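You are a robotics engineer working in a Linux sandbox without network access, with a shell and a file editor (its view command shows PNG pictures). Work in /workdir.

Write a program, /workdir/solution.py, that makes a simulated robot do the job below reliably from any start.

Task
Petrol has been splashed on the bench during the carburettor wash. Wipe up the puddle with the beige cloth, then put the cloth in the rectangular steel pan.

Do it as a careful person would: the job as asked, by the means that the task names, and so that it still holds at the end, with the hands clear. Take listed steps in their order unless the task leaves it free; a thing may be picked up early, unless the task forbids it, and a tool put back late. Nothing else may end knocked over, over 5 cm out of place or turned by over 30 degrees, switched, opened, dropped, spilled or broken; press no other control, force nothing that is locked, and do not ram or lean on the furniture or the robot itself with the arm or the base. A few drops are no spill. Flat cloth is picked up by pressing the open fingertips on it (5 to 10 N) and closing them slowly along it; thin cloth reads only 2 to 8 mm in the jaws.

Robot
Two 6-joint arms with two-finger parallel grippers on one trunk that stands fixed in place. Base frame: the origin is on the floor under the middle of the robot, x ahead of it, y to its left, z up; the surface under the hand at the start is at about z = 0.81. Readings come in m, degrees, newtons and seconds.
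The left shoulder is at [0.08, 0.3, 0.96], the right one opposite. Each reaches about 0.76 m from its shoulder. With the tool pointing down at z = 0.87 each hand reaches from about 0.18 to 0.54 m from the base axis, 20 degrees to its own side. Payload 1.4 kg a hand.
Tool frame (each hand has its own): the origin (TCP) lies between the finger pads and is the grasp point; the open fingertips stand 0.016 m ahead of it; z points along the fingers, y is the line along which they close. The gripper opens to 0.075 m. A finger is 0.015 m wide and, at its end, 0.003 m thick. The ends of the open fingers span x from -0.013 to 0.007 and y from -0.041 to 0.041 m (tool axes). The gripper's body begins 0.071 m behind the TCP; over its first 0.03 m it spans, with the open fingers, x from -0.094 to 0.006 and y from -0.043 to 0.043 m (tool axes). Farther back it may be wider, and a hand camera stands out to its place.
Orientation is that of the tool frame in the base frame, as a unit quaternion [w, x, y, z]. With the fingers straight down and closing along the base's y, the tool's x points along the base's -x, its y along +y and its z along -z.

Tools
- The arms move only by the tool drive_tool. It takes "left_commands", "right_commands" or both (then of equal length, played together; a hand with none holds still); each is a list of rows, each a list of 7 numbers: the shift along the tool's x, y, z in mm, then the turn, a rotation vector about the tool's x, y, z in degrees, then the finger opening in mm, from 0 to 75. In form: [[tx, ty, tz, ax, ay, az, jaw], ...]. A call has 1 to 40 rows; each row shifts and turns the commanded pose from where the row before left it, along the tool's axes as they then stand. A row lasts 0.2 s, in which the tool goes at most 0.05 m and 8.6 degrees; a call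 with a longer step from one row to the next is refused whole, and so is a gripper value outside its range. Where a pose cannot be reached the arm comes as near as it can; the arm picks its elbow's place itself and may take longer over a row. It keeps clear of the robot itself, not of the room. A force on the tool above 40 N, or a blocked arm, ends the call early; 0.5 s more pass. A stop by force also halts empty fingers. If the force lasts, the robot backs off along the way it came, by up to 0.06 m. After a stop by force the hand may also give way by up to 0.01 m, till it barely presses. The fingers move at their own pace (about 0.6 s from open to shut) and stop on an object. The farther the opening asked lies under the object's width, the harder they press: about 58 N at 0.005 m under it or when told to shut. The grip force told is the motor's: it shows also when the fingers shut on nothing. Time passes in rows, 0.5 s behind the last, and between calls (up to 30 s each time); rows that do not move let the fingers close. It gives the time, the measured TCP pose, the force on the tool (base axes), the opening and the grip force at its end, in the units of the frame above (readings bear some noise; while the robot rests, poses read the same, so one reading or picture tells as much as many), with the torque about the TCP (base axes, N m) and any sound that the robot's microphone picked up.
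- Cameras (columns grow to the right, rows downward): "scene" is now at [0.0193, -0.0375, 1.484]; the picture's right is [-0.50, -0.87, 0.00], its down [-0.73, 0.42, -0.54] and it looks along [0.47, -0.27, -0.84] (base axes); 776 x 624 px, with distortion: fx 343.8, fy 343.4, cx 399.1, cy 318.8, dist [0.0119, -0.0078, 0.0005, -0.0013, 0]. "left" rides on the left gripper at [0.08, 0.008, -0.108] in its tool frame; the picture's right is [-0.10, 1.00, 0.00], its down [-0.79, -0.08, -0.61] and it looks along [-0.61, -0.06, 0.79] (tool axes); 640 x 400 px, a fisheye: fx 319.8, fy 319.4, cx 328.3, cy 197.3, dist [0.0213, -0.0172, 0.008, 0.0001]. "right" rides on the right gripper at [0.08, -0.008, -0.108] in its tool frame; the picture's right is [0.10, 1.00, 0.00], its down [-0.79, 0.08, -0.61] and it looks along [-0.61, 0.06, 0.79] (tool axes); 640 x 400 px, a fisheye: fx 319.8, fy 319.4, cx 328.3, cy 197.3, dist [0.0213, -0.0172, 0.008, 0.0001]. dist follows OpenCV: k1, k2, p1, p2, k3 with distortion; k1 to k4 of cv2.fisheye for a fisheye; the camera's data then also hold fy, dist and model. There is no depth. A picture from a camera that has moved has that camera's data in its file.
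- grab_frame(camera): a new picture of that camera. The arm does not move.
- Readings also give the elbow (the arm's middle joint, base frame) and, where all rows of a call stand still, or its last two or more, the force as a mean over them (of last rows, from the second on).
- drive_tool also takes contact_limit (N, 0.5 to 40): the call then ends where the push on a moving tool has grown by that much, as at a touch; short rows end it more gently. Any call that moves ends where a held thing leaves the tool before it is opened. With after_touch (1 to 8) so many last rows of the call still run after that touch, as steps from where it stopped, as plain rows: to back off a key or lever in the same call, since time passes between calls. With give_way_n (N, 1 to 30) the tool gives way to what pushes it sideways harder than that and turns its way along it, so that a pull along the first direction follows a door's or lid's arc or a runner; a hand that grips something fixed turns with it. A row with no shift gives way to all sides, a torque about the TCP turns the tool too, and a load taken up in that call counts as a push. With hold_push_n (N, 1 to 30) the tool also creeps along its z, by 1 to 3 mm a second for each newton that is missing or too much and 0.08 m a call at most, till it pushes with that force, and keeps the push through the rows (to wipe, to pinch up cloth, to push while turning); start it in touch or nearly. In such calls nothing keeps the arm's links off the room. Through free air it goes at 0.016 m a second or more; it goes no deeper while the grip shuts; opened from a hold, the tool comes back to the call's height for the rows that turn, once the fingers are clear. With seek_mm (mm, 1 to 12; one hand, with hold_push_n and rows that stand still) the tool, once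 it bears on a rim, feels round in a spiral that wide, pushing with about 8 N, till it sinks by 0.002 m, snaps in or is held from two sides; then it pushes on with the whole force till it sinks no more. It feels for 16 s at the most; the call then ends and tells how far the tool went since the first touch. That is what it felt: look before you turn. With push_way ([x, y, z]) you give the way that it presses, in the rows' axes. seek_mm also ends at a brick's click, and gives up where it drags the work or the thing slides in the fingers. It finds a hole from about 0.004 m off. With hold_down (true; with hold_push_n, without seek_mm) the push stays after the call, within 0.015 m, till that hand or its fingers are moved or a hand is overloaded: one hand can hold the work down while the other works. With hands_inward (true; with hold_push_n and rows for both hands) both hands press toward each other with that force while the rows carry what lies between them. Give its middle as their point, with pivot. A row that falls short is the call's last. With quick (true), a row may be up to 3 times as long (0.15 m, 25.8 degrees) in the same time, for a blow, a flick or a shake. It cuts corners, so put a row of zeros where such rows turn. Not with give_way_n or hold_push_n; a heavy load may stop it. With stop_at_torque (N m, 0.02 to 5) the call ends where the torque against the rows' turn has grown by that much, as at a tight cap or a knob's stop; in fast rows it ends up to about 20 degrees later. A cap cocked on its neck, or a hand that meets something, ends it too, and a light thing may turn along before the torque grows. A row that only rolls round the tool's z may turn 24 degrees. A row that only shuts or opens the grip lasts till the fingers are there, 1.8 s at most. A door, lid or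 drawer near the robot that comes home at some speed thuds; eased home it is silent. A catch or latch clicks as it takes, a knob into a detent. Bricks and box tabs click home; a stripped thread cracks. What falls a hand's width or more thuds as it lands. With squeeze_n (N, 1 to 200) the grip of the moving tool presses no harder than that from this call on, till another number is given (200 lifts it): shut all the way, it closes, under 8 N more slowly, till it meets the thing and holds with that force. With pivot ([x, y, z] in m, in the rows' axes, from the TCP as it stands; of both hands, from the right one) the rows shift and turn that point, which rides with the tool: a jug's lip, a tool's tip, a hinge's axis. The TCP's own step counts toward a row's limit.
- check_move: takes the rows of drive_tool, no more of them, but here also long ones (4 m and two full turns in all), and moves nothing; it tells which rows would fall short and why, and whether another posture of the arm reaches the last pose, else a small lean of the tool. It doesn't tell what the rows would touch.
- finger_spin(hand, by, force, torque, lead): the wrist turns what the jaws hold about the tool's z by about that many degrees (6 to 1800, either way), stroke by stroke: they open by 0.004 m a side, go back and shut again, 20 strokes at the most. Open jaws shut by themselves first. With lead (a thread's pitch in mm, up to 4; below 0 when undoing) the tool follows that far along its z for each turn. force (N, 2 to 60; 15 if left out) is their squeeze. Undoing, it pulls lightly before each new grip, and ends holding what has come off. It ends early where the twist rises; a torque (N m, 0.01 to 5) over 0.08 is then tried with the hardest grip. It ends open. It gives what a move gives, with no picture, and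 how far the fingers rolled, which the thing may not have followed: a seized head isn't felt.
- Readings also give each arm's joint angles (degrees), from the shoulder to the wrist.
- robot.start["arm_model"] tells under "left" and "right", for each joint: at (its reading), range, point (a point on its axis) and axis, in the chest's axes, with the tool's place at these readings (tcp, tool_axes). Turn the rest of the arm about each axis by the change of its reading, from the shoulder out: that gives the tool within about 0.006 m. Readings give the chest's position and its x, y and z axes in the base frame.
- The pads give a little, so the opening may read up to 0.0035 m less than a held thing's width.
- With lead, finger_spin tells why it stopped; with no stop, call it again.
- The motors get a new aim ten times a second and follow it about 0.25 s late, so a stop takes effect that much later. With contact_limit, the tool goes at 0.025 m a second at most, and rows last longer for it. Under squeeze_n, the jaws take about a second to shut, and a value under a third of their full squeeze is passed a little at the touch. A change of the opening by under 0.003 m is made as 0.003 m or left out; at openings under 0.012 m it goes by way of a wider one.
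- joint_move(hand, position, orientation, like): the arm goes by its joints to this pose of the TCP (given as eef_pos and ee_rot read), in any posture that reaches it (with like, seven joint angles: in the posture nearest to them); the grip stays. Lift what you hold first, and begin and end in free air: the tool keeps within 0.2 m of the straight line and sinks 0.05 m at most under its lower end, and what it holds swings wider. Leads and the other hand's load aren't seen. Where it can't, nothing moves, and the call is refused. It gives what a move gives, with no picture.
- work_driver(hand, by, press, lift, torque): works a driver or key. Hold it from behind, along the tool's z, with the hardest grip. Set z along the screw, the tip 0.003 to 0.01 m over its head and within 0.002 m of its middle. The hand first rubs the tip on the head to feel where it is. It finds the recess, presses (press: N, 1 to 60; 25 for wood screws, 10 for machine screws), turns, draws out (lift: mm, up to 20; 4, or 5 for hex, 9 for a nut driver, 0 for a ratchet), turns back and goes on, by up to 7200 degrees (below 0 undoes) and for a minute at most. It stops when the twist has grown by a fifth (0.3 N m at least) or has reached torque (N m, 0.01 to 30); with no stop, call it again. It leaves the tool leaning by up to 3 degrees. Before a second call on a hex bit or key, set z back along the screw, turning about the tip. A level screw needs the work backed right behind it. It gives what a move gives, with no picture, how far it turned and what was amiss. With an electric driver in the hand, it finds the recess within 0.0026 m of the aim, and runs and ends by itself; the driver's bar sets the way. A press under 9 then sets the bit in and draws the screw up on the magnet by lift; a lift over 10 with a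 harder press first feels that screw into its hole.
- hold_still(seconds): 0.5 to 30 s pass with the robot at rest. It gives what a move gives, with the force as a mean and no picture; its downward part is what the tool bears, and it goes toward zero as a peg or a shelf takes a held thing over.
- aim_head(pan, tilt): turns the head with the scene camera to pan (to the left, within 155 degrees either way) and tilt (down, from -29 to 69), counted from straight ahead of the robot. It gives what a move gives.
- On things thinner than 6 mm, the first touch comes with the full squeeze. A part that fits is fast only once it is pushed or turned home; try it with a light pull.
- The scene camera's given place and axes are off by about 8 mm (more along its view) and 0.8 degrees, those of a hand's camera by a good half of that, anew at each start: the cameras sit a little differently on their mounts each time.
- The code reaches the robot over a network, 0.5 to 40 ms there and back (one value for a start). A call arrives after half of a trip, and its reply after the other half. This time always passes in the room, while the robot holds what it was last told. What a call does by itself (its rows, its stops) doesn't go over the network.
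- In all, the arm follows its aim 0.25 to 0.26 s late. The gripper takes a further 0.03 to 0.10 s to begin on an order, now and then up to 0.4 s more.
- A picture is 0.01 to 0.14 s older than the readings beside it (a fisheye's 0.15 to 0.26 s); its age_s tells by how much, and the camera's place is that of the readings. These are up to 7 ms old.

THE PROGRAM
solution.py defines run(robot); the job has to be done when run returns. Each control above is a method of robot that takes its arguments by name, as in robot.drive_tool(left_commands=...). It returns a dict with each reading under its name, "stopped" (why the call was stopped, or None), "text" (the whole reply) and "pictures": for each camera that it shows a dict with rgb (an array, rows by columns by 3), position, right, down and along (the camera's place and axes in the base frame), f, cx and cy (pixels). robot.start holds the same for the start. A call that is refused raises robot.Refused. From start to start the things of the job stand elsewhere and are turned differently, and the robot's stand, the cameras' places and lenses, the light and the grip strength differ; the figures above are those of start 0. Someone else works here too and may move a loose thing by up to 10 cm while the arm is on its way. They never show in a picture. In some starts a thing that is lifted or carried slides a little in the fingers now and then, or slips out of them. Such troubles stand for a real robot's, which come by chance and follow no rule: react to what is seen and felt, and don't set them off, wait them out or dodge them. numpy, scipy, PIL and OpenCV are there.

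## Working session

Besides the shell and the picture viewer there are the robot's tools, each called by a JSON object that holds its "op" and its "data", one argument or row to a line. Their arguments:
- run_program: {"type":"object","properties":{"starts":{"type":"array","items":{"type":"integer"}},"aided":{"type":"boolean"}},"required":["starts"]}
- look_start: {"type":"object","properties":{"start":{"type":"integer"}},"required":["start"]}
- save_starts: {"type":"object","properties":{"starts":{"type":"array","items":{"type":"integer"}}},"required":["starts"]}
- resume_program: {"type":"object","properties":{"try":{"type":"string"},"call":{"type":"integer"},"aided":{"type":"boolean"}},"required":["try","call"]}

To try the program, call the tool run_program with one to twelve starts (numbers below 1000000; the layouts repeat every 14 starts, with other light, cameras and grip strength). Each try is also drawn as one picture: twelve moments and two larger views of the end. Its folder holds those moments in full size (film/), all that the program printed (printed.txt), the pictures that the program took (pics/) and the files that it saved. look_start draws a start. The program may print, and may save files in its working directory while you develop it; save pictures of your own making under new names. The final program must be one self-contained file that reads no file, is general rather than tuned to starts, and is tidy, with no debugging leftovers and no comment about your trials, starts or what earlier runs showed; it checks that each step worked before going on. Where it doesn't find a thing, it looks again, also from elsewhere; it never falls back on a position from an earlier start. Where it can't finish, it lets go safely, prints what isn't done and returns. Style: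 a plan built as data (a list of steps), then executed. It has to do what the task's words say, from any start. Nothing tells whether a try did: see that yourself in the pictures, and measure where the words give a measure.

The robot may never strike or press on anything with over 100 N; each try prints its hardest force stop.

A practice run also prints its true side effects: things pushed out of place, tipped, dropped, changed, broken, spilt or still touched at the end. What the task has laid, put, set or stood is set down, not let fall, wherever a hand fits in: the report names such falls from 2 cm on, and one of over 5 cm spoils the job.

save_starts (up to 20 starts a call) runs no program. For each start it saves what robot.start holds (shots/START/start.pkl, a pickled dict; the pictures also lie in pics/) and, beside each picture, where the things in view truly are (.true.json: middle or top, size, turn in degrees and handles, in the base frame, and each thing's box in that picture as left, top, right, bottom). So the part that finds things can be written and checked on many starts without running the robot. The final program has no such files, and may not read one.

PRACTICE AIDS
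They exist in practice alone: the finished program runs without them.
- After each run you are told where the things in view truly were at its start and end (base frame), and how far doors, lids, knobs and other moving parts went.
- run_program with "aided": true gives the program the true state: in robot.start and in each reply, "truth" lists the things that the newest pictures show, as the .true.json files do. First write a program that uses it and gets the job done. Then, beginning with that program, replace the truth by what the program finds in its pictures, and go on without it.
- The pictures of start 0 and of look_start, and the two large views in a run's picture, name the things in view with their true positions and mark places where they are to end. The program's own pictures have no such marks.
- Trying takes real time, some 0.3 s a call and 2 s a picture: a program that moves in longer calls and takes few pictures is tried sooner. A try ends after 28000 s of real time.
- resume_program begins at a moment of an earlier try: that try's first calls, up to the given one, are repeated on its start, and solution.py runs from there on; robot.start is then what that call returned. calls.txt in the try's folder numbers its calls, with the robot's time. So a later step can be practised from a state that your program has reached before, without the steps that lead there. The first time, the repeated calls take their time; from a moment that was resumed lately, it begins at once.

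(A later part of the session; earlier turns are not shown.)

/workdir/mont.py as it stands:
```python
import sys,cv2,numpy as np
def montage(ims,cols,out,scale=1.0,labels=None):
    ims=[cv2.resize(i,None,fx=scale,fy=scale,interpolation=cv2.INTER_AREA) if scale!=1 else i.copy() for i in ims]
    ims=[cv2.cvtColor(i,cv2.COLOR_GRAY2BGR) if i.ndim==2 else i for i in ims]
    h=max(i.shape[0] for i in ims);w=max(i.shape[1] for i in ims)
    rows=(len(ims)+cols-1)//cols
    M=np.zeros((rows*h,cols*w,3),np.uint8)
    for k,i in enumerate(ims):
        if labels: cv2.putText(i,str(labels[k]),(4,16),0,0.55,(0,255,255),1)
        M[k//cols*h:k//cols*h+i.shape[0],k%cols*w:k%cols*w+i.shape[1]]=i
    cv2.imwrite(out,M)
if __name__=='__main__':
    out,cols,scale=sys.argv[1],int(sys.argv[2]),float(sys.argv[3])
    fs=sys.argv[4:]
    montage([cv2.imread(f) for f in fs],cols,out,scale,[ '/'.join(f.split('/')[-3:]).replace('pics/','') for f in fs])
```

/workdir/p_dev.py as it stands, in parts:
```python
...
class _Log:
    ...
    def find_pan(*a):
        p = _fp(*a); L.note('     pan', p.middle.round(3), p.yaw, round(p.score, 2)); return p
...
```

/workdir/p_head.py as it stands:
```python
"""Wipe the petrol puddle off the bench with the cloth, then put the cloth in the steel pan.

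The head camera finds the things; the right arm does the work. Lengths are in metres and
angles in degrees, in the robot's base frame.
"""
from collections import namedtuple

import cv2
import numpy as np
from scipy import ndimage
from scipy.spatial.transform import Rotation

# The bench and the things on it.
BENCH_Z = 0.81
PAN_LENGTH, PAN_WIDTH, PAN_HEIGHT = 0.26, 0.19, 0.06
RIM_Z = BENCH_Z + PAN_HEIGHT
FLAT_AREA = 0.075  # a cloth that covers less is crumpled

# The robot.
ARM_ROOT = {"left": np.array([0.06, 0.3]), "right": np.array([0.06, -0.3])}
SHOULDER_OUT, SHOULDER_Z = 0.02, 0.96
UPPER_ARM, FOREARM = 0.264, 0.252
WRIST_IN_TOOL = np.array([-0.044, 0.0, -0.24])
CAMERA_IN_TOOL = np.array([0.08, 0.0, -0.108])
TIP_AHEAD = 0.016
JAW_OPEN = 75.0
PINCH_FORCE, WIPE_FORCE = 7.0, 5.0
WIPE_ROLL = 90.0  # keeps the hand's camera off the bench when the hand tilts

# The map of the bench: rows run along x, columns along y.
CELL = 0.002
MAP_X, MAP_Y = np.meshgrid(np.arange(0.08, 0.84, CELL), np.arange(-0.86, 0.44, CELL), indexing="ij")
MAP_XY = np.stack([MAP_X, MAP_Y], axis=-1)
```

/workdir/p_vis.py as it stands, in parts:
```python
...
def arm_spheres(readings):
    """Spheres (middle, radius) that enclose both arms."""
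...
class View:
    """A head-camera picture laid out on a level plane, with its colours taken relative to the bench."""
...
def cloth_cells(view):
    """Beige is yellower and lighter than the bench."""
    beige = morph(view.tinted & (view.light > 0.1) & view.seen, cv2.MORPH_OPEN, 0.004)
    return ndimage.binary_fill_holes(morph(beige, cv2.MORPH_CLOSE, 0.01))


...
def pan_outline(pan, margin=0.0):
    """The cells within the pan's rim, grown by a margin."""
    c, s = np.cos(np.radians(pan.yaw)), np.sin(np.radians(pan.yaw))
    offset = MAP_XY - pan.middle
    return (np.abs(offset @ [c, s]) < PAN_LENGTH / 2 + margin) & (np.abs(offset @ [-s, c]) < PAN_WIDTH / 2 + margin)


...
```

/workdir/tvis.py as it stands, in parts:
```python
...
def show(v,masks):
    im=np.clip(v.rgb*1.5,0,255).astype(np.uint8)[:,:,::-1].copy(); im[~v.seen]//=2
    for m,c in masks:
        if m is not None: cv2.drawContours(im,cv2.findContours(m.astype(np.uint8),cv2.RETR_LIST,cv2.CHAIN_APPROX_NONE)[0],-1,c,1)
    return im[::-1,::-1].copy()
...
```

```bash
cd /workdir; cat > tp.py <<'E'
from tvis import *
import sys
def crop(im,c,r=0.24):
    i=int((c[0]-MAP_X[0,0])/CELL);j=int((c[1]-MAP_Y[0,0])/CELL);n=int(r/CELL)
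    im=np.pad(im[::-1,::-1],((n,n),(n,n),(0,0)))
    return im[i:i+2*n,j:j+2*n][::-1,::-1].copy()
if __name__=='__main__':
  ims=[];lab=[]
  for r in sys.argv[1:]:
    P=pickle.load(open(f'runs/{r}/pics.pkl','rb')); p0=None;n=0
    for k,o in enumerate(P):
        if p0 is not None and not('pan_has' in o['who'] or k==len(P)-1): continue
        if n>=5 and k<len(P)-1: continue
        n+=1
        v=View(o['pictures']['scene'],arm_spheres(o),RIM_Z)
        p=find_pan(v,np.array([.4,-.3]),.36) if p0 is None else find_pan(v,p0.middle,0.13)
        p0=p0 or p
        ims.append(crop(show(v,[(pan_outline(p),(255,0,0)),(cloth_cells(v),(0,255,0))]),p0.middle)); lab.append(f'{r[4:]} {k} {p.score:.2f}')
    while n<6: ims.append(np.zeros((10,10,3),np.uint8));lab.append('');n+=1
  montage(ims,6,'viz/a.png',1.2,lab)
E
python3 tp.py 007_start{0,2,3,4}
```

```text
(no output)
```

View /workdir/viz/a.png

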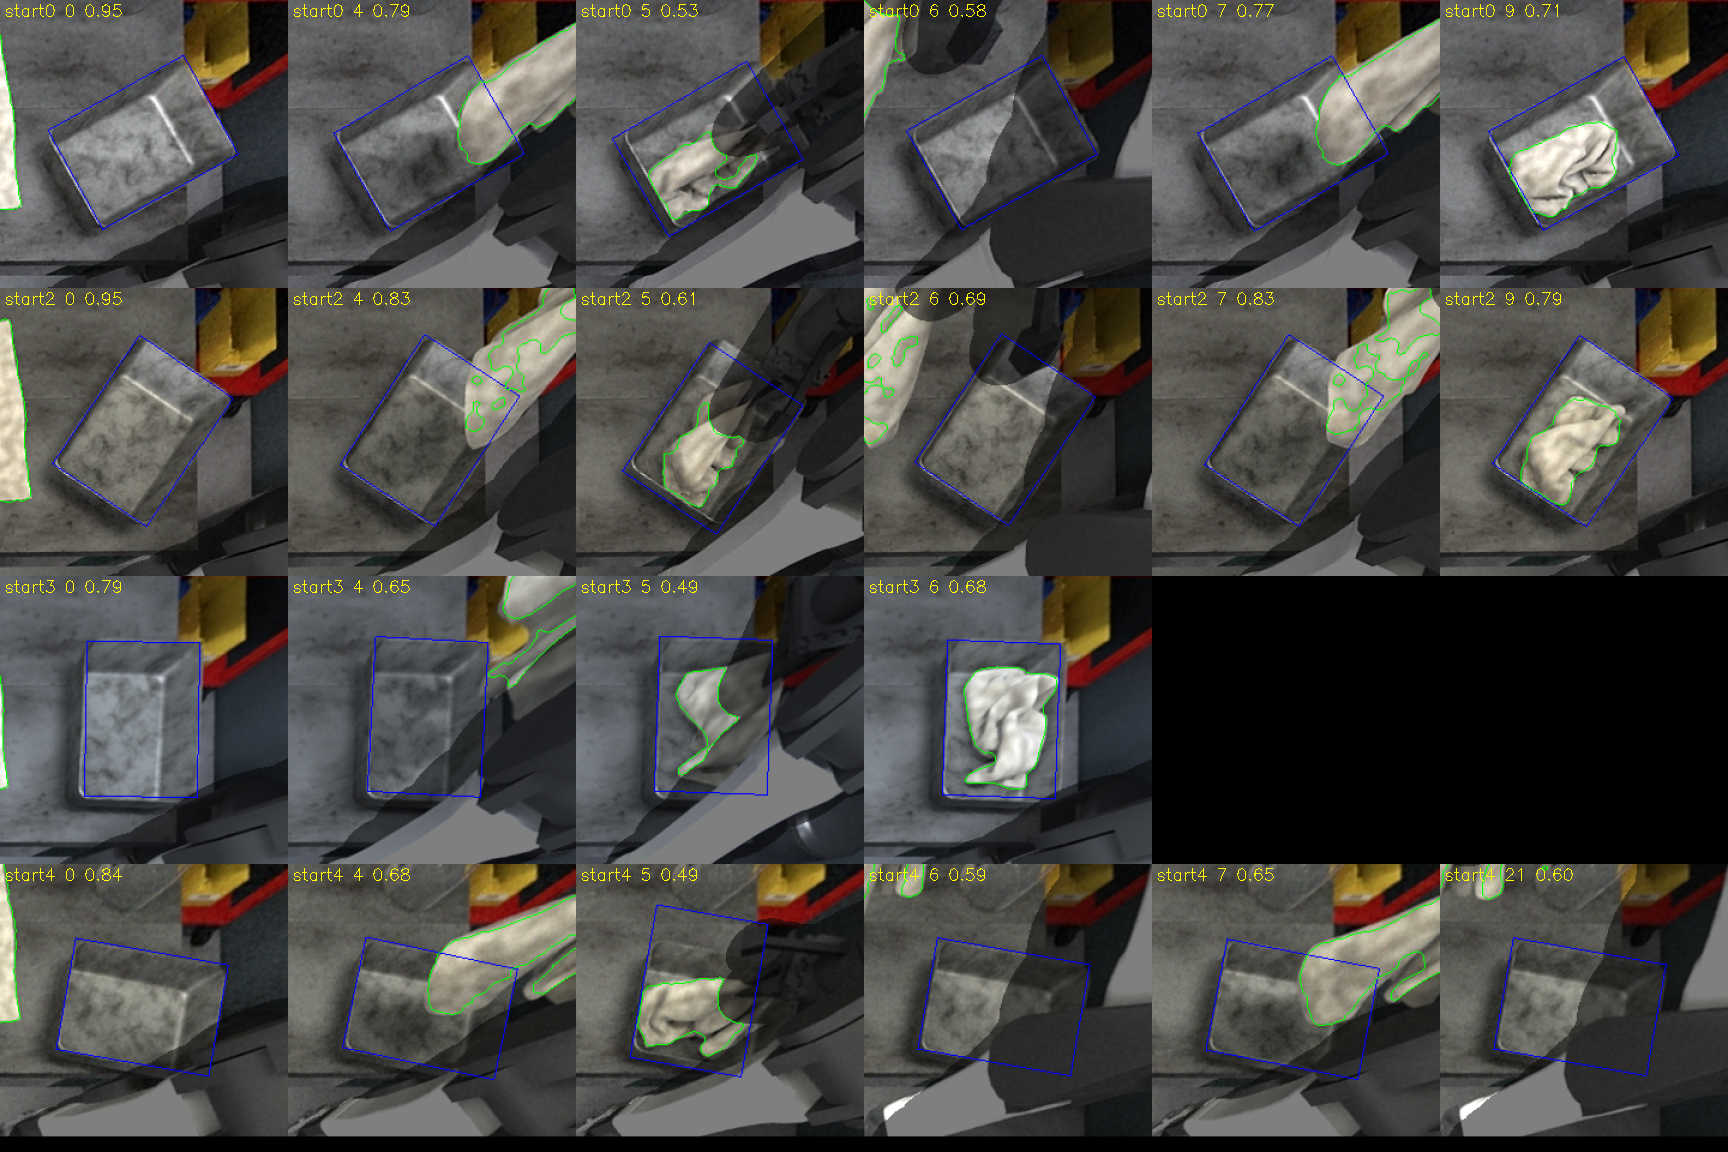

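```bash
cd /workdir && cat build.sh && wc -l p_*.py && cat p_head.py p_vis.py
```

```text
#!/bin/sh
cd /workdir; cat p_head.py p_vis.py p_mot.py p_job.py "$@" > solution.py; python3 -c "import ast;ast.parse(open('solution.py').read())"
   32 p_dev.py
   34 p_head.py
  272 p_job.py
  131 p_mot.py
  175 p_vis.py
  644 total
"""Wipe the petrol puddle off the bench with the cloth, then put the cloth in the steel pan.

The head camera finds the things; the right arm does the work. Lengths are in metres and
angles in degrees, in the robot's base frame.
"""
from collections import namedtuple

import cv2
import numpy as np
from scipy import ndimage
from scipy.spatial.transform import Rotation

# The bench and the things on it.
BENCH_Z = 0.81
PAN_LENGTH, PAN_WIDTH, PAN_HEIGHT = 0.26, 0.19, 0.06
RIM_Z = BENCH_Z + PAN_HEIGHT
FLAT_AREA = 0.075  # a cloth that covers less is crumpled

# The robot.
ARM_ROOT = {"left": np.array([0.06, 0.3]), "right": np.array([0.06, -0.3])}
SHOULDER_OUT, SHOULDER_Z = 0.02, 0.96
UPPER_ARM, FOREARM = 0.264, 0.252
WRIST_IN_TOOL = np.array([-0.044, 0.0, -0.24])
CAMERA_IN_TOOL = np.array([0.08, 0.0, -0.108])
TIP_AHEAD = 0.016
JAW_OPEN = 75.0
PINCH_FORCE, WIPE_FORCE = 7.0, 5.0
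WIPE_ROLL = 90.0  # keeps the hand's camera off the bench when the hand tilts

# The map of the bench: rows run along x, columns along y.
CELL = 0.002
MAP_X, MAP_Y = np.meshgrid(np.arange(0.08, 0.84, CELL), np.arange(-0.86, 0.44, CELL), indexing="ij")
MAP_XY = np.stack([MAP_X, MAP_Y], axis=-1)


# ---------------------------------------------------------------- seeing

Cloth = namedtuple("Cloth", "mask middle area")
Pan = namedtuple("Pan", "middle yaw score")


def disc(radius):
    size = 2 * int(round(radius / CELL)) + 1
    return cv2.getStructuringElement(cv2.MORPH_ELLIPSE, (size, size))


def morph(mask, operation, radius):
    return cv2.morphologyEx(mask.astype(np.uint8), operation, disc(radius)) > 0


def area_of(mask):
    return float(mask.sum()) * CELL ** 2


def largest_patch(mask):
    labels, count = ndimage.label(mask)
    if count == 0:
        return mask
    return labels == 1 + np.argmax(np.bincount(labels.ravel())[1:])


def tool_pose(readings, hand):
    w, x, y, z = readings[hand + "_ee_rot"]
    return np.array(readings[hand + "_eef_pos"]), Rotation.from_quat([x, y, z, w]).as_matrix()


def arm_spheres(readings):
    """Spheres (middle, radius) that enclose both arms."""
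    spheres = []
    for hand, root in ARM_ROOT.items():
        tcp, axes = tool_pose(readings, hand)
        shoulder, elbow = np.append(root, SHOULDER_Z), np.array(readings[hand + "_elbow"])
        wrist, palm = tcp + axes @ WRIST_IN_TOOL, tcp + axes @ [-0.044, 0.0, -0.1]
        links = [(shoulder, elbow, 0.04, 0.06), (elbow, wrist, 0.065, 0.045), (wrist, palm, 0.065, 0.065),
                 (palm, tcp, 0.07, 0.045), (palm, tcp + axes @ CAMERA_IN_TOOL, 0.03, 0.03)]
        for a, b, thick_a, thick_b in links:
            spheres += [(a + t * (b - a), thick_a + t * (thick_b - thick_a)) for t in np.linspace(0, 1, 7)]
    return spheres


class View:
    """A head-camera picture laid out on a level plane, with its colours taken relative to the bench."""

    def __init__(self, camera, spheres, height):
        rays = np.dstack([MAP_X, MAP_Y, np.full_like(MAP_X, height)]) - camera["position"]
        self.eye = np.array(camera["position"])
        self.rgb, self.seen = self.sample(camera, rays)
        rays /= np.linalg.norm(rays, axis=-1, keepdims=True)
        for middle, radius in spheres:
            offset = middle - self.eye
            self.seen &= rays @ offset < np.sqrt(max(offset @ offset - radius ** 2, 0.0))
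        red, green, blue = cv2.split(cv2.GaussianBlur(self.rgb, (0, 0), 0.004 / CELL) + 4.0)
        light = np.log((red + green + blue) / 3)
        yellow = np.log((red + green) / 2 / blue)
        redness = np.log(red / green)
        bench = self.seen & (MAP_X > 0.24) & (np.abs(MAP_Y + 0.15) < 0.4)
        if bench.any():
            low, high = np.percentile(light[bench], [15, 65])
            bench &= (light >= low) & (light <= high)
            light, yellow, redness = (m - np.median(m[bench]) for m in (light, yellow, redness))
        self.light = light
        gaudy = morph((yellow > 0.3) | (redness > 0.15), cv2.MORPH_DILATE, 0.006)
        self.tinted = (yellow > 0.05) & (np.abs(redness) < 0.08) & ~gaudy
        self.gaudy = gaudy

    @staticmethod
    def sample(camera, rays):
        """The picture's colour along each ray, and whether the ray lies in the picture."""
        depth = np.maximum(rays @ camera["along"], 1e-3)
        a, b = rays @ camera["right"] / depth, rays @ camera["down"] / depth
        k1, k2, p1, p2, k3 = camera["dist"]
        r2 = np.minimum(a * a + b * b, 4.0)
        stretch = 1 + r2 * (k1 + r2 * (k2 + r2 * k3))
        u = camera["cx"] + camera["f"] * (a * stretch + 2 * p1 * a * b + p2 * (r2 + 2 * a * a))
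        v = camera["cy"] + camera["fy"] * (b * stretch + p1 * (r2 + 2 * b * b) + 2 * p2 * a * b)
        rows, columns = camera["rgb"].shape[:2]
        inside = (r2 < 4.0) & (u > 2) & (u < columns - 3) & (v > 2) & (v < rows - 3)
        rgb = cv2.remap(np.asarray(camera["rgb"], np.float32), u.astype(np.float32), v.astype(np.float32),
                        cv2.INTER_CUBIC, borderMode=cv2.BORDER_REPLICATE)
        return np.clip(rgb, 0, 255), inside


def cloth_cells(view):
    """Beige is yellower and lighter than the bench."""
    beige = morph(view.tinted & (view.light > 0.1) & view.seen, cv2.MORPH_OPEN, 0.004)
    return ndimage.binary_fill_holes(morph(beige, cv2.MORPH_CLOSE, 0.01))


def find_cloth(view):
    mask = largest_patch(cloth_cells(view))
    if area_of(mask) < 0.004:
        return None
    return Cloth(mask, MAP_XY[mask].mean(axis=0), area_of(mask))


def find_petrol(view, region, least_area):
    """The wet cells in a region, yellower and darker than the bench round them, or None."""
    blocked = morph(cloth_cells(view) | view.gaudy, cv2.MORPH_DILATE, 0.01)
    free = view.seen & ~blocked
    dry = (free & ~view.tinted).astype(np.float32)
    blur = 0.04 / CELL
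    around = ndimage.gaussian_filter(view.light * dry, blur) / (ndimage.gaussian_filter(dry, blur) + 1e-6)
    wet = view.tinted & (view.light < around - 0.12) & free & region
    wet = morph(morph(wet, cv2.MORPH_CLOSE, 0.004), cv2.MORPH_OPEN, 0.004)
    patch = largest_patch(wet)
    if area_of(patch) < least_area:
        return None
    return wet & morph(patch, cv2.MORPH_DILATE, 0.05)


def pan_outline(pan, margin=0.0):
    """The cells within the pan's rim, grown by a margin."""
    c, s = np.cos(np.radians(pan.yaw)), np.sin(np.radians(pan.yaw))
    offset = MAP_XY - pan.middle
    return (np.abs(offset @ [c, s]) < PAN_LENGTH / 2 + margin) & (np.abs(offset @ [-s, c]) < PAN_WIDTH / 2 + margin)


def fit_pan(view, light, usable, around, spread, yaw):
    """The best place within `spread` of `around` for a pan turned by `yaw`.

    The rim shows as four thin bright lines. Inside them, shifted toward the camera, the floor
    shows as a rectangle that is lighter than the walls.
    """
    c, s = np.cos(np.radians(yaw)), np.sin(np.radians(yaw))
    axes = np.array([[c, s], [-s, c]])
    radius = int((spread + PAN_LENGTH / 2 + 0.02) / CELL)
    warp = np.column_stack([axes.T, (around - MAP_XY[0, 0]) / CELL - radius * axes.sum(axis=0)])[::-1]
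    image, known = (cv2.warpAffine(m, warp, (2 * radius + 1,) * 2, flags=cv2.INTER_LINEAR | cv2.WARP_INVERSE_MAP).T
                    for m in (light, usable))
    steps = np.arange(-int(spread / CELL), int(spread / CELL) + 1)
    eye = axes @ (view.eye[:2] - around) / CELL
    shrink = (view.eye[2] - RIM_Z) / (view.eye[2] - BENCH_Z - 0.005)
    rim, floor = [], []
    for axis, half in enumerate(np.array([PAN_LENGTH, PAN_WIDTH]) / 2):
        top = [steps + side * (half - 0.003) / CELL for side in (-1, 1)]
        low = [eye[axis] + (steps + side * (half - 0.016) / CELL - eye[axis]) * shrink for side in (-1, 1)]
        rim.append([np.rint(radius + edge).astype(int) for edge in top])
        floor.append([np.rint(radius + np.clip(edge, *top)).astype(int) for edge in low])

    def along(evidence, hidden, rows, ends):
        """Mean evidence on the lines at `rows` between `ends`, leaving out the round corners."""
        evidence = cv2.dilate(np.where(hidden, 0.2, evidence).astype(np.float32), np.ones((3, 1), np.uint8))
        total, first, last = np.cumsum(evidence, axis=1)[rows], ends[0] + 6, ends[1] - 6
        return (total[:, last] - total[:, first]) / np.maximum(last - first, 1)

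    score = 0.0
    for axis in (0, 1):
        smooth = cv2.GaussianBlur(np.ascontiguousarray(image.T if axis else image), (0, 0), sigmaX=3.0, sigmaY=0.7)
        hidden = (known.T if axis else known) < 0.99
        for end, side in enumerate((-1, 1)):
            outside, inside = (np.roll(smooth, -way * 2, axis=0) for way in (side, -side))
            ridge = np.tanh((smooth - (outside + inside) / 2) / 0.04)
            step = np.tanh((inside - np.roll(outside, -side, axis=0)) / 0.15)
            fit = (along(ridge, hidden, rim[axis][end], rim[1 - axis])
                   + along(step, hidden, floor[axis][end], floor[1 - axis])) / 8
            score = score + (fit.T if axis else fit)
    best = np.unravel_index(np.argmax(score), score.shape)
    return Pan(around + CELL * steps[list(best)] @ axes, float(yaw), float(score[best]))


def find_pan(view, around, spread):
    """The best fit of the pan in a view laid out at rim height."""
    light = np.log(view.rgb.mean(axis=-1) + 8.0)
    usable = (view.seen & ~morph(cloth_cells(view), cv2.MORPH_DILATE, 0.006)).astype(np.float32)
    rough = max((fit_pan(view, light, usable, around, spread, yaw) for yaw in range(0, 180, 3)),
                key=lambda pan: pan.score)
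    return max((fit_pan(view, light, usable, rough.middle, 0.01, rough.yaw + turn) for turn in range(-2, 3)),
               key=lambda pan: pan.score)
```

```bash
cd /workdir && cat p_mot.py p_job.py p_dev.py
```

```text
# ---------------------------------------------------------------- moving

class Setback(Exception):
    """A step didn't work out; the plan goes on from the first step that isn't done."""


def polar(point, hand="right"):
    """A point's bearing and distance from an arm's root."""
    x, y = np.asarray(point)[:2] - ARM_ROOT[hand]
    return np.degrees(np.arctan2(y, x)), np.hypot(x, y)


def from_polar(bearing, distance, hand="right"):
    return ARM_ROOT[hand] + distance * np.array([np.cos(np.radians(bearing)), np.sin(np.radians(bearing))])


def tool_axes(bearing, tilt, roll):
    """Fingers down, tilted away from the shoulder along the bearing, then rolled about themselves."""
    return Rotation.from_euler("ZYZ", [bearing, 180.0 - tilt, roll], degrees=True).as_matrix()


def least_tilt(distance, z, roll):
    """The smallest tilt at which neither the elbow nor the wrist is at the end of its range."""
    for tilt in range(80):
        wrist = np.array([distance, 0.0, z - SHOULDER_Z]) + tool_axes(0.0, tilt, roll) @ WRIST_IN_TOOL
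        out = np.hypot(wrist[0], wrist[1]) - SHOULDER_OUT
        span = np.hypot(out, wrist[2])
        if span < UPPER_ARM + FOREARM - 0.016:
            bend = np.arccos(np.clip((span ** 2 + FOREARM ** 2 - UPPER_ARM ** 2) / (2 * span * FOREARM), -1, 1))
            if np.degrees(np.arctan2(out, wrist[2]) + bend) + tilt > 83.0:
                return float(tilt)
    return 80.0


class Arm:
    """Drives one arm to places in the base frame and keeps track of its commanded pose."""

    def __init__(self, robot, hand, readings):
        self.robot, self.hand, self.readings = robot, hand, readings
        self.aim, self.aim_axes = tool_pose(readings, hand)
        self.roll, self.lean = 0.0, 0.0
        self.jaw = JAW_OPEN if self.opening > 0.03 else 0.0

    @property
    def position(self):
        return np.array(self.readings[self.hand + "_eef_pos"])

    @property
    def opening(self):
        return self.readings[self.hand + "_gripper_width"]

    def drive(self, rows, **options):
        """Play rows; return why they were stopped, or None."""
        stopped = None
        for first in range(0, len(rows), 40):
            reply = self.robot.drive_tool(**{self.hand + "_commands": rows[first:first + 40]}, **options)
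            self.readings.update(reply)
            stopped = reply["stopped"]
            if stopped:
                break
        position, axes = tool_pose(self.readings, self.hand)
        if stopped or np.linalg.norm(position - self.aim) > 0.018:
            self.aim = position
        if Rotation.from_matrix(axes.T @ self.aim_axes).magnitude() > np.radians(8.0):
            self.aim_axes = axes
        return stopped

    def rows_to(self, position, axes, step):
        """Rows that take the commanded pose straight to a new one."""
        shift = position - self.aim
        turn = Rotation.from_matrix(self.aim_axes.T @ axes).as_rotvec()
        count = int(np.ceil(max(np.linalg.norm(shift) / (1.4 * step), np.degrees(np.linalg.norm(turn)) / 8.0, 1)))
        rows = []
        for _ in range(count):
            row = [*(1000 * shift @ self.aim_axes / count), *np.degrees(turn / count), self.jaw]
            rows.append([float(value) for value in row])
            self.aim_axes = self.aim_axes @ Rotation.from_rotvec(turn / count).as_matrix()
        self.aim = position
        return rows

    def follow(self, points, roll=None, lean=None, step=0.03, **options):
        """Swing round the shoulder through (x, y, z) points, tilting by `lean` or as reach demands."""
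        roll, lean = self.roll if roll is None else roll, self.lean if lean is None else lean
        rows = []
        for point in points:
            old = np.array([*polar(self.aim, self.hand), self.aim[2], self.roll, self.lean])
            new = np.array([*polar(point, self.hand), point[2], roll, lean])
            count = int(np.ceil(max(np.linalg.norm(point - self.aim) / step, np.abs(new - old)[[0, 3, 4]].max() / 6, 1)))
            for bearing, distance, z, self.roll, self.lean in np.linspace(old, new, count + 1)[1:]:
                tilt = max(self.lean, least_tilt(distance, z, self.roll))
                rows += self.rows_to(np.append(from_polar(bearing, distance, self.hand), z),
                                     tool_axes(bearing, tilt, self.roll), step)
        return self.drive(rows, **options)

    def move(self, xy, z, within=0.03, **how):
        """Go to a place through free air, and make sure that the hand got there."""
        goal = np.append(xy, z)
        for _ in range(3):
            stopped = self.follow([goal], **how)
            if stopped:
                raise Setback(stopped)
            if np.linalg.norm(self.position - goal) < within:
                return
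            self.aim = self.position
        if np.linalg.norm(self.position - goal) > 0.04:
            raise Setback("the hand fell short of its place")

    def rise(self, z):
        """Lift straight up to a height, taking back any push first."""
        if self.position[2] < z - 0.03:
            self.aim = self.position
            self.drive(self.rows_to(self.aim + [0.0, 0.0, 0.06], self.aim_axes, 0.015))
        if self.position[2] < z - 0.03:
            self.move(self.position[:2], z)

    def touch_down(self, z, force):
        """Sink straight toward a height till the hand meets something."""
        axes = self.aim_axes
        stopped = self.drive(self.rows_to(np.append(self.aim[:2], z), axes, 0.004), contact_limit=force)
        return stopped

    def push(self, force):
        """Options that keep the hand pushing straight down."""
        return {"hold_push_n": force, "push_way": [float(value) for value in -self.aim_axes[2]]}

    def set_jaw(self, openings, **options):
        """One still row for each opening, in mm."""
        self.jaw = float(openings[-1])
        return self.drive([[0.0] * 6 + [float(opening)] for opening in openings], **options)


# ---------------------------------------------------------------- the job

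HEAD_AIMS = [(-25.0, 60.0), (-50.0, 55.0), (0.0, 62.0)]
# Places for the right hand, as bearing and distance from the arm's root.
EMPTY_LOOKOUTS = [(-68.0, 0.29), (-30.0, 0.25), (50.0, 0.36)]
LADEN_LOOKOUTS = [(15.0, 0.34), (-5.0, 0.32), (45.0, 0.40)]
LEFT_REST = (35.0, 0.2)
CLEAR_Z = 1.08
REACHABLE = (np.linalg.norm(MAP_XY - ARM_ROOT["right"], axis=-1) < 0.7) & (MAP_X > 0.2) & (MAP_Y > -0.72)


def roll_along(pan, point):
    """The roll that sets the hand's long side along the pan's."""
    return (polar(point)[0] - pan.yaw + 90.0) % 180.0 - 90.0


def grasp_point(cloth, pan):
    """The spot nearest the cloth's middle that is well on the cloth and clear of the pan's walls."""
    allowed = REACHABLE & (pan_outline(pan, -0.06) | ~pan_outline(pan, 0.06))
    depth = ndimage.distance_transform_edt(cloth.mask) * CELL * allowed
    if depth.max() < 0.006:
        raise Setback("no part of the cloth can be gripped")
    spots = MAP_XY[depth >= min(0.035, 0.7 * depth.max())]
    return spots[np.argmin(np.linalg.norm(spots - cloth.middle, axis=1))]


def wiping_path(wet):
    """To and fro along y, in lanes that cover the wet cells, with a run-in from the dry bench."""
    (near, right), (far, left) = MAP_XY[wet].min(axis=0), MAP_XY[wet].max(axis=0)
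    lanes = max(3, int(np.ceil((far - near) / 0.035)))
    ends = [right - 0.025, left + 0.015]
    path = []
    for lane, x in enumerate(near + (far - near) * (np.arange(lanes) + 0.5) / lanes):
        path += [np.array([x, y]) for y in (ends[::-1] if lane % 2 else ends)]
    path[0] = path[0] - [0.0, 0.07]
    return [from_polar(bearing, min(distance, 0.67)) for bearing, distance in map(polar, path)]


class Job:
    """What is known of the job so far, and the actions that make up its steps."""

    def __init__(self, robot):
        self.robot = robot
        self.readings = dict(robot.start)
        self.left, self.arm = (Arm(robot, hand, self.readings) for hand in ("left", "right"))
        self.head = None
        self.puddle = self.wet = self.pan = None
        self.hang = 0.25
        self.parked = self.gripped = self.dry = self.stowed = False

    # Looking.

    def look(self):
        """Take a picture; return a function that lays it out at a given height."""
        camera = self.robot.grab_frame(camera="scene")["pictures"]["scene"]
        spheres = arm_spheres(self.readings)
        return lambda height: View(camera, spheres, height)

    def search(self, what, find):
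        """Look from one place after another till `find` makes something of a picture."""
        height = self.carry_height() if self.holding() else CLEAR_Z
        self.arm.rise(CLEAR_Z)
        for lookout in LADEN_LOOKOUTS if self.holding() else EMPTY_LOOKOUTS:
            self.arm.move(from_polar(*lookout), height, lean=15.0, roll=self.arm.roll if self.holding() else 0.0)
            for aim in HEAD_AIMS:
                if aim != self.head:
                    self.readings.update(self.robot.aim_head(pan=aim[0], tilt=aim[1]))
                    self.head = aim
                found = find(self.look())
                if found is not None:
                    return found
        raise Setback(f"{what} is not to be seen")

    def spot_pan(self, view):
        """The pan near where it was last seen, or else anywhere in reach, or None."""
        if self.pan is not None:
            pan = find_pan(view, self.pan.middle, 0.13)
            if pan.score > (0.4 if np.linalg.norm(pan.middle - self.pan.middle) < 0.015 else 0.62):
                return pan
        pan = find_pan(view, from_polar(0.0, 0.34), 0.36)
        return pan if pan.score > 0.66 and polar(pan.middle)[1] < 0.6 else None

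    def spot_cloth_and_pan(self, picture):
        pan = self.spot_pan(picture(RIM_Z))
        cloth = find_cloth(picture(BENCH_Z))
        if cloth is not None and cloth.area < FLAT_AREA:
            cloth = find_cloth(picture(BENCH_Z + 0.025))
        return None if cloth is None or pan is None else (cloth, pan)

    # The state of the hand.

    def holding(self):
        return self.gripped and self.arm.opening > 0.001

    def need_cloth(self):
        if not self.holding():
            raise Setback("the cloth has slipped out of the fingers")

    def carry_height(self):
        return float(np.clip(RIM_Z + self.hang + 0.03, CLEAR_Z, 1.26))

    # The steps.

    def park_left_arm(self):
        self.left.rise(0.99)
        self.left.move(from_polar(*LEFT_REST, "left"), 1.0)
        self.parked = True

    def find_puddle(self):
        def spot(picture):
            self.pan = self.spot_pan(picture(RIM_Z)) or self.pan
            if self.pan is None:
                return None
            return find_petrol(picture(BENCH_Z), REACHABLE & ~pan_outline(self.pan, 0.04), 0.001)

        self.puddle = self.wet = self.search("the puddle or the pan", spot)

    def pick_up_cloth(self):
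        self.gripped = False
        cloth, self.pan = self.search("the cloth or the pan", self.spot_cloth_and_pan)
        flat = cloth.area >= FLAT_AREA
        point = grasp_point(cloth, self.pan)
        in_pan = np.linalg.norm(point - self.pan.middle) < PAN_WIDTH / 2
        self.arm.jaw = JAW_OPEN
        self.arm.move(point, CLEAR_Z, roll=roll_along(self.pan, point) if in_pan else 0.0, lean=0.0 if flat else 8.0)
        self.arm.move(point, BENCH_Z + (0.05 if flat else 0.11), within=0.012)
        view = self.look()(BENCH_Z if flat else BENCH_Z + 0.025)
        changed = morph((cloth_cells(view) ^ cloth.mask) & view.seen, cv2.MORPH_OPEN, 0.008)
        if area_of(changed & morph(cloth.mask, cv2.MORPH_DILATE, 0.12)) > 0.004:
            raise Setback("the cloth has been moved")
        self.press_down(PINCH_FORCE)
        self.arm.set_jaw([66, 57, 48, 40, 32, 24, 16, 8, 0, 0], **self.arm.push(PINCH_FORCE))
        self.gripped = True
        self.hang = np.linalg.norm(MAP_XY[cloth.mask] - point, axis=1).max() + 0.015 if flat else 0.36
        if self.holding():
            self.arm.rise(CLEAR_Z)
        if not self.holding():
            raise Setback("the fingers didn't get the cloth")

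    def press_down(self, force):
        """Bring the fingertips down on what lies on the bench, and press."""
        self.arm.touch_down(BENCH_Z, 5.0)
        for _ in range(4):
            before = self.arm.position[2]
            self.arm.set_jaw([self.arm.jaw] * 4, **self.arm.push(force))
            if before - self.arm.position[2] < 0.004:
                break
        if self.arm.position[2] > BENCH_Z + TIP_AHEAD + 0.04:
            raise Setback("the hand came down on something above the bench")

    def wipe(self):
        path = wiping_path(self.wet)
        lean = max(least_tilt(polar(point)[1], BENCH_Z + TIP_AHEAD, WIPE_ROLL) for point in path)
        self.arm.rise(CLEAR_Z)
        self.arm.move(from_polar(*LADEN_LOOKOUTS[0]), self.carry_height(), roll=WIPE_ROLL, lean=lean)
        self.need_cloth()
        self.arm.move(path[0], BENCH_Z + 0.06)
        self.press_down(WIPE_FORCE)
        self.need_cloth()
        self.arm.aim = self.arm.position
        z = self.arm.aim[2]
        self.arm.follow([np.append(point, z) for point in path[1:]], step=0.018, **self.arm.push(WIPE_FORCE))
        self.arm.rise(BENCH_Z + 0.1)
        self.arm.move(from_polar(*LADEN_LOOKOUTS[2]), CLEAR_Z)
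        self.check_bench()

    def check_bench(self):
        def spot(picture):
            view = picture(BENCH_Z)
            shown = view.seen & ~cloth_cells(view)
            if area_of(self.puddle & shown) < 0.95 * area_of(self.puddle):
                return None
            return [find_petrol(view, morph(self.puddle, cv2.MORPH_DILATE, 0.08), 0.0001)]

        self.need_cloth()
        [wet] = self.search("the wiped place", spot)
        if wet is not None:
            self.wet = wet
            raise Setback(f"{1e4 * area_of(wet):.0f} square cm are still wet")
        self.dry = True

    def pan_has_stayed(self):
        """Look at the pan again from where the hand is, and note where it stands."""
        old, new = self.pan, self.spot_pan(self.look()(RIM_Z))
        if new is None:
            self.pan = self.search("the pan", lambda picture: self.spot_pan(picture(RIM_Z)))
            return False
        self.pan = new
        return np.linalg.norm(new.middle - old.middle) < 0.012 and abs((new.yaw - old.yaw + 90) % 180 - 90) < 12

    def put_cloth_in_pan(self):
        self.arm.rise(self.carry_height())
        for _ in range(4):
            self.arm.move(self.pan.middle, self.carry_height(), within=0.012, lean=8.0,
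                          roll=roll_along(self.pan, self.pan.middle))
            self.need_cloth()
            if self.pan_has_stayed():
                break
        else:
            raise Setback("the pan is not where it was seen")
        self.arm.move(self.pan.middle, RIM_Z + 0.06, step=0.02)
        if not self.pan_has_stayed():
            raise Setback("the pan has been moved")
        self.set_cloth_down()
        self.check_pan()

    def set_cloth_down(self):
        self.arm.touch_down(BENCH_Z + TIP_AHEAD + 0.015, 8.0)
        if self.arm.position[2] > RIM_Z + 0.01:
            self.press_down(3.0)
        self.arm.set_jaw([45.0, 45.0])
        self.gripped = False
        self.arm.rise(CLEAR_Z)

    def check_pan(self):
        def spot(picture):
            view = picture(RIM_Z)
            pan, cloth = self.spot_pan(view), find_cloth(view)
            return None if pan is None or cloth is None else (cloth, pan)

        cloth, self.pan = self.search("the cloth or the pan", spot)
        outside = area_of(cloth.mask & ~pan_outline(self.pan, 0.01))
        if outside > 0.0008:
            raise Setback(f"{1e4 * outside:.0f} square cm of the cloth lie outside the pan")
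        self.stowed = True

    def let_go(self):
        """Leave the cloth lying and the hand clear."""
        self.arm.rise(CLEAR_Z)
        if self.holding():
            spot = from_polar(*LADEN_LOOKOUTS[0])
            self.arm.move(spot, self.carry_height(), roll=0.0, lean=0.0)
            self.arm.move(spot, RIM_Z + 0.06)
            self.set_cloth_down()


# ---------------------------------------------------------------- the plan

Step = namedtuple("Step", "name action is_done tries essential")

PLAN = [
    Step("move the left arm out of the way", Job.park_left_arm, lambda job: job.parked, 2, False),
    Step("find the puddle", Job.find_puddle, lambda job: job.puddle is not None, 2, True),
    Step("pick up the cloth", Job.pick_up_cloth, lambda job: job.holding() or job.stowed, 10, True),
    Step("wipe up the puddle", Job.wipe, lambda job: job.dry, 6, False),
    Step("put the cloth in the pan", Job.put_cloth_in_pan, lambda job: job.stowed, 6, True),
]


def run(robot):
    job = Job(robot)
    tries = {step.name: 0 for step in PLAN}
    while True:
        step = next((step for step in PLAN
                     if not step.is_done(job) and (step.essential or tries[step.name] < step.tries)), None)
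        if step is None or tries[step.name] >= step.tries:
            break
        tries[step.name] += 1
        try:
            step.action(job)
        except (Setback, robot.Refused) as why:
            print(f"{step.name}: {why}")
    left_over = [step.name for step in PLAN[1:] if not step.is_done(job)]
    if left_over:
        try:
            job.let_go()
        except (Setback, robot.Refused) as why:
            print(f"let go: {why}")
        print("Not done: " + "; ".join(left_over))
    else:
        print("Done: the puddle is wiped up and the cloth lies in the pan.")


# ---- development logging
import pickle as _pk, time as _tm
_run = run
class _Log:
    def __init__(s, robot):
        s.r = robot; s.start = robot.start; s.Refused = robot.Refused; s.last = dict(robot.start); s.pics = []; s.f = open('log.txt', 'w'); s.n = 0
    def note(s, *a): print(*a, file=s.f, flush=True)
    def drive_tool(s, **k):
        import inspect
        who = '<'.join(f.function for f in inspect.stack()[2:5])
        t = _tm.time(); o = s.r.drive_tool(**k); s.last.update(o); s.n += 1
        h = 'left' if 'left_commands' in k else 'right'
        opt = {a: b for a, b in k.items() if 'commands' not in a and a != 'push_way'}
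        s.note(f"{s.n} t={o['time']} {who} {h[0]} n={len(k[h+'_commands'])} {opt or ''} p={o[h+'_eef_pos']} F={o[h+'_force']} w={o[h+'_gripper_width']} q={o[h+'_joint angles']} {(o['stopped'] or '')[:150]} ({_tm.time()-t:.0f}s)")
        extra = [l for l in o['text'].split('\n') if not l.startswith(('left', 'right', 'time', 'chest', 'head', 'stopped'))]
        if extra: s.note('    ', extra)
        return o
    def aim_head(s, **k):
        o = s.r.aim_head(**k); s.last.update(o); s.n += 1; s.note(s.n, 'head', k); return o
    def grab_frame(s, **k):
        import inspect
        who = '<'.join(f.function for f in inspect.stack()[2:4])
        o = s.r.grab_frame(**k); s.n += 1; s.note(s.n, 'picture', len(s.pics), who)
        s.pics.append({**s.last, **o, 'who': who}); _pk.dump(s.pics, open('pics.pkl', 'wb')); return o
def run(robot):
    global find_pan
    L = _Log(robot); _fp = find_pan
    def find_pan(*a):
        p = _fp(*a); L.note('     pan', p.middle.round(3), p.yaw, round(p.score, 2)); return p
    _run(L)
```

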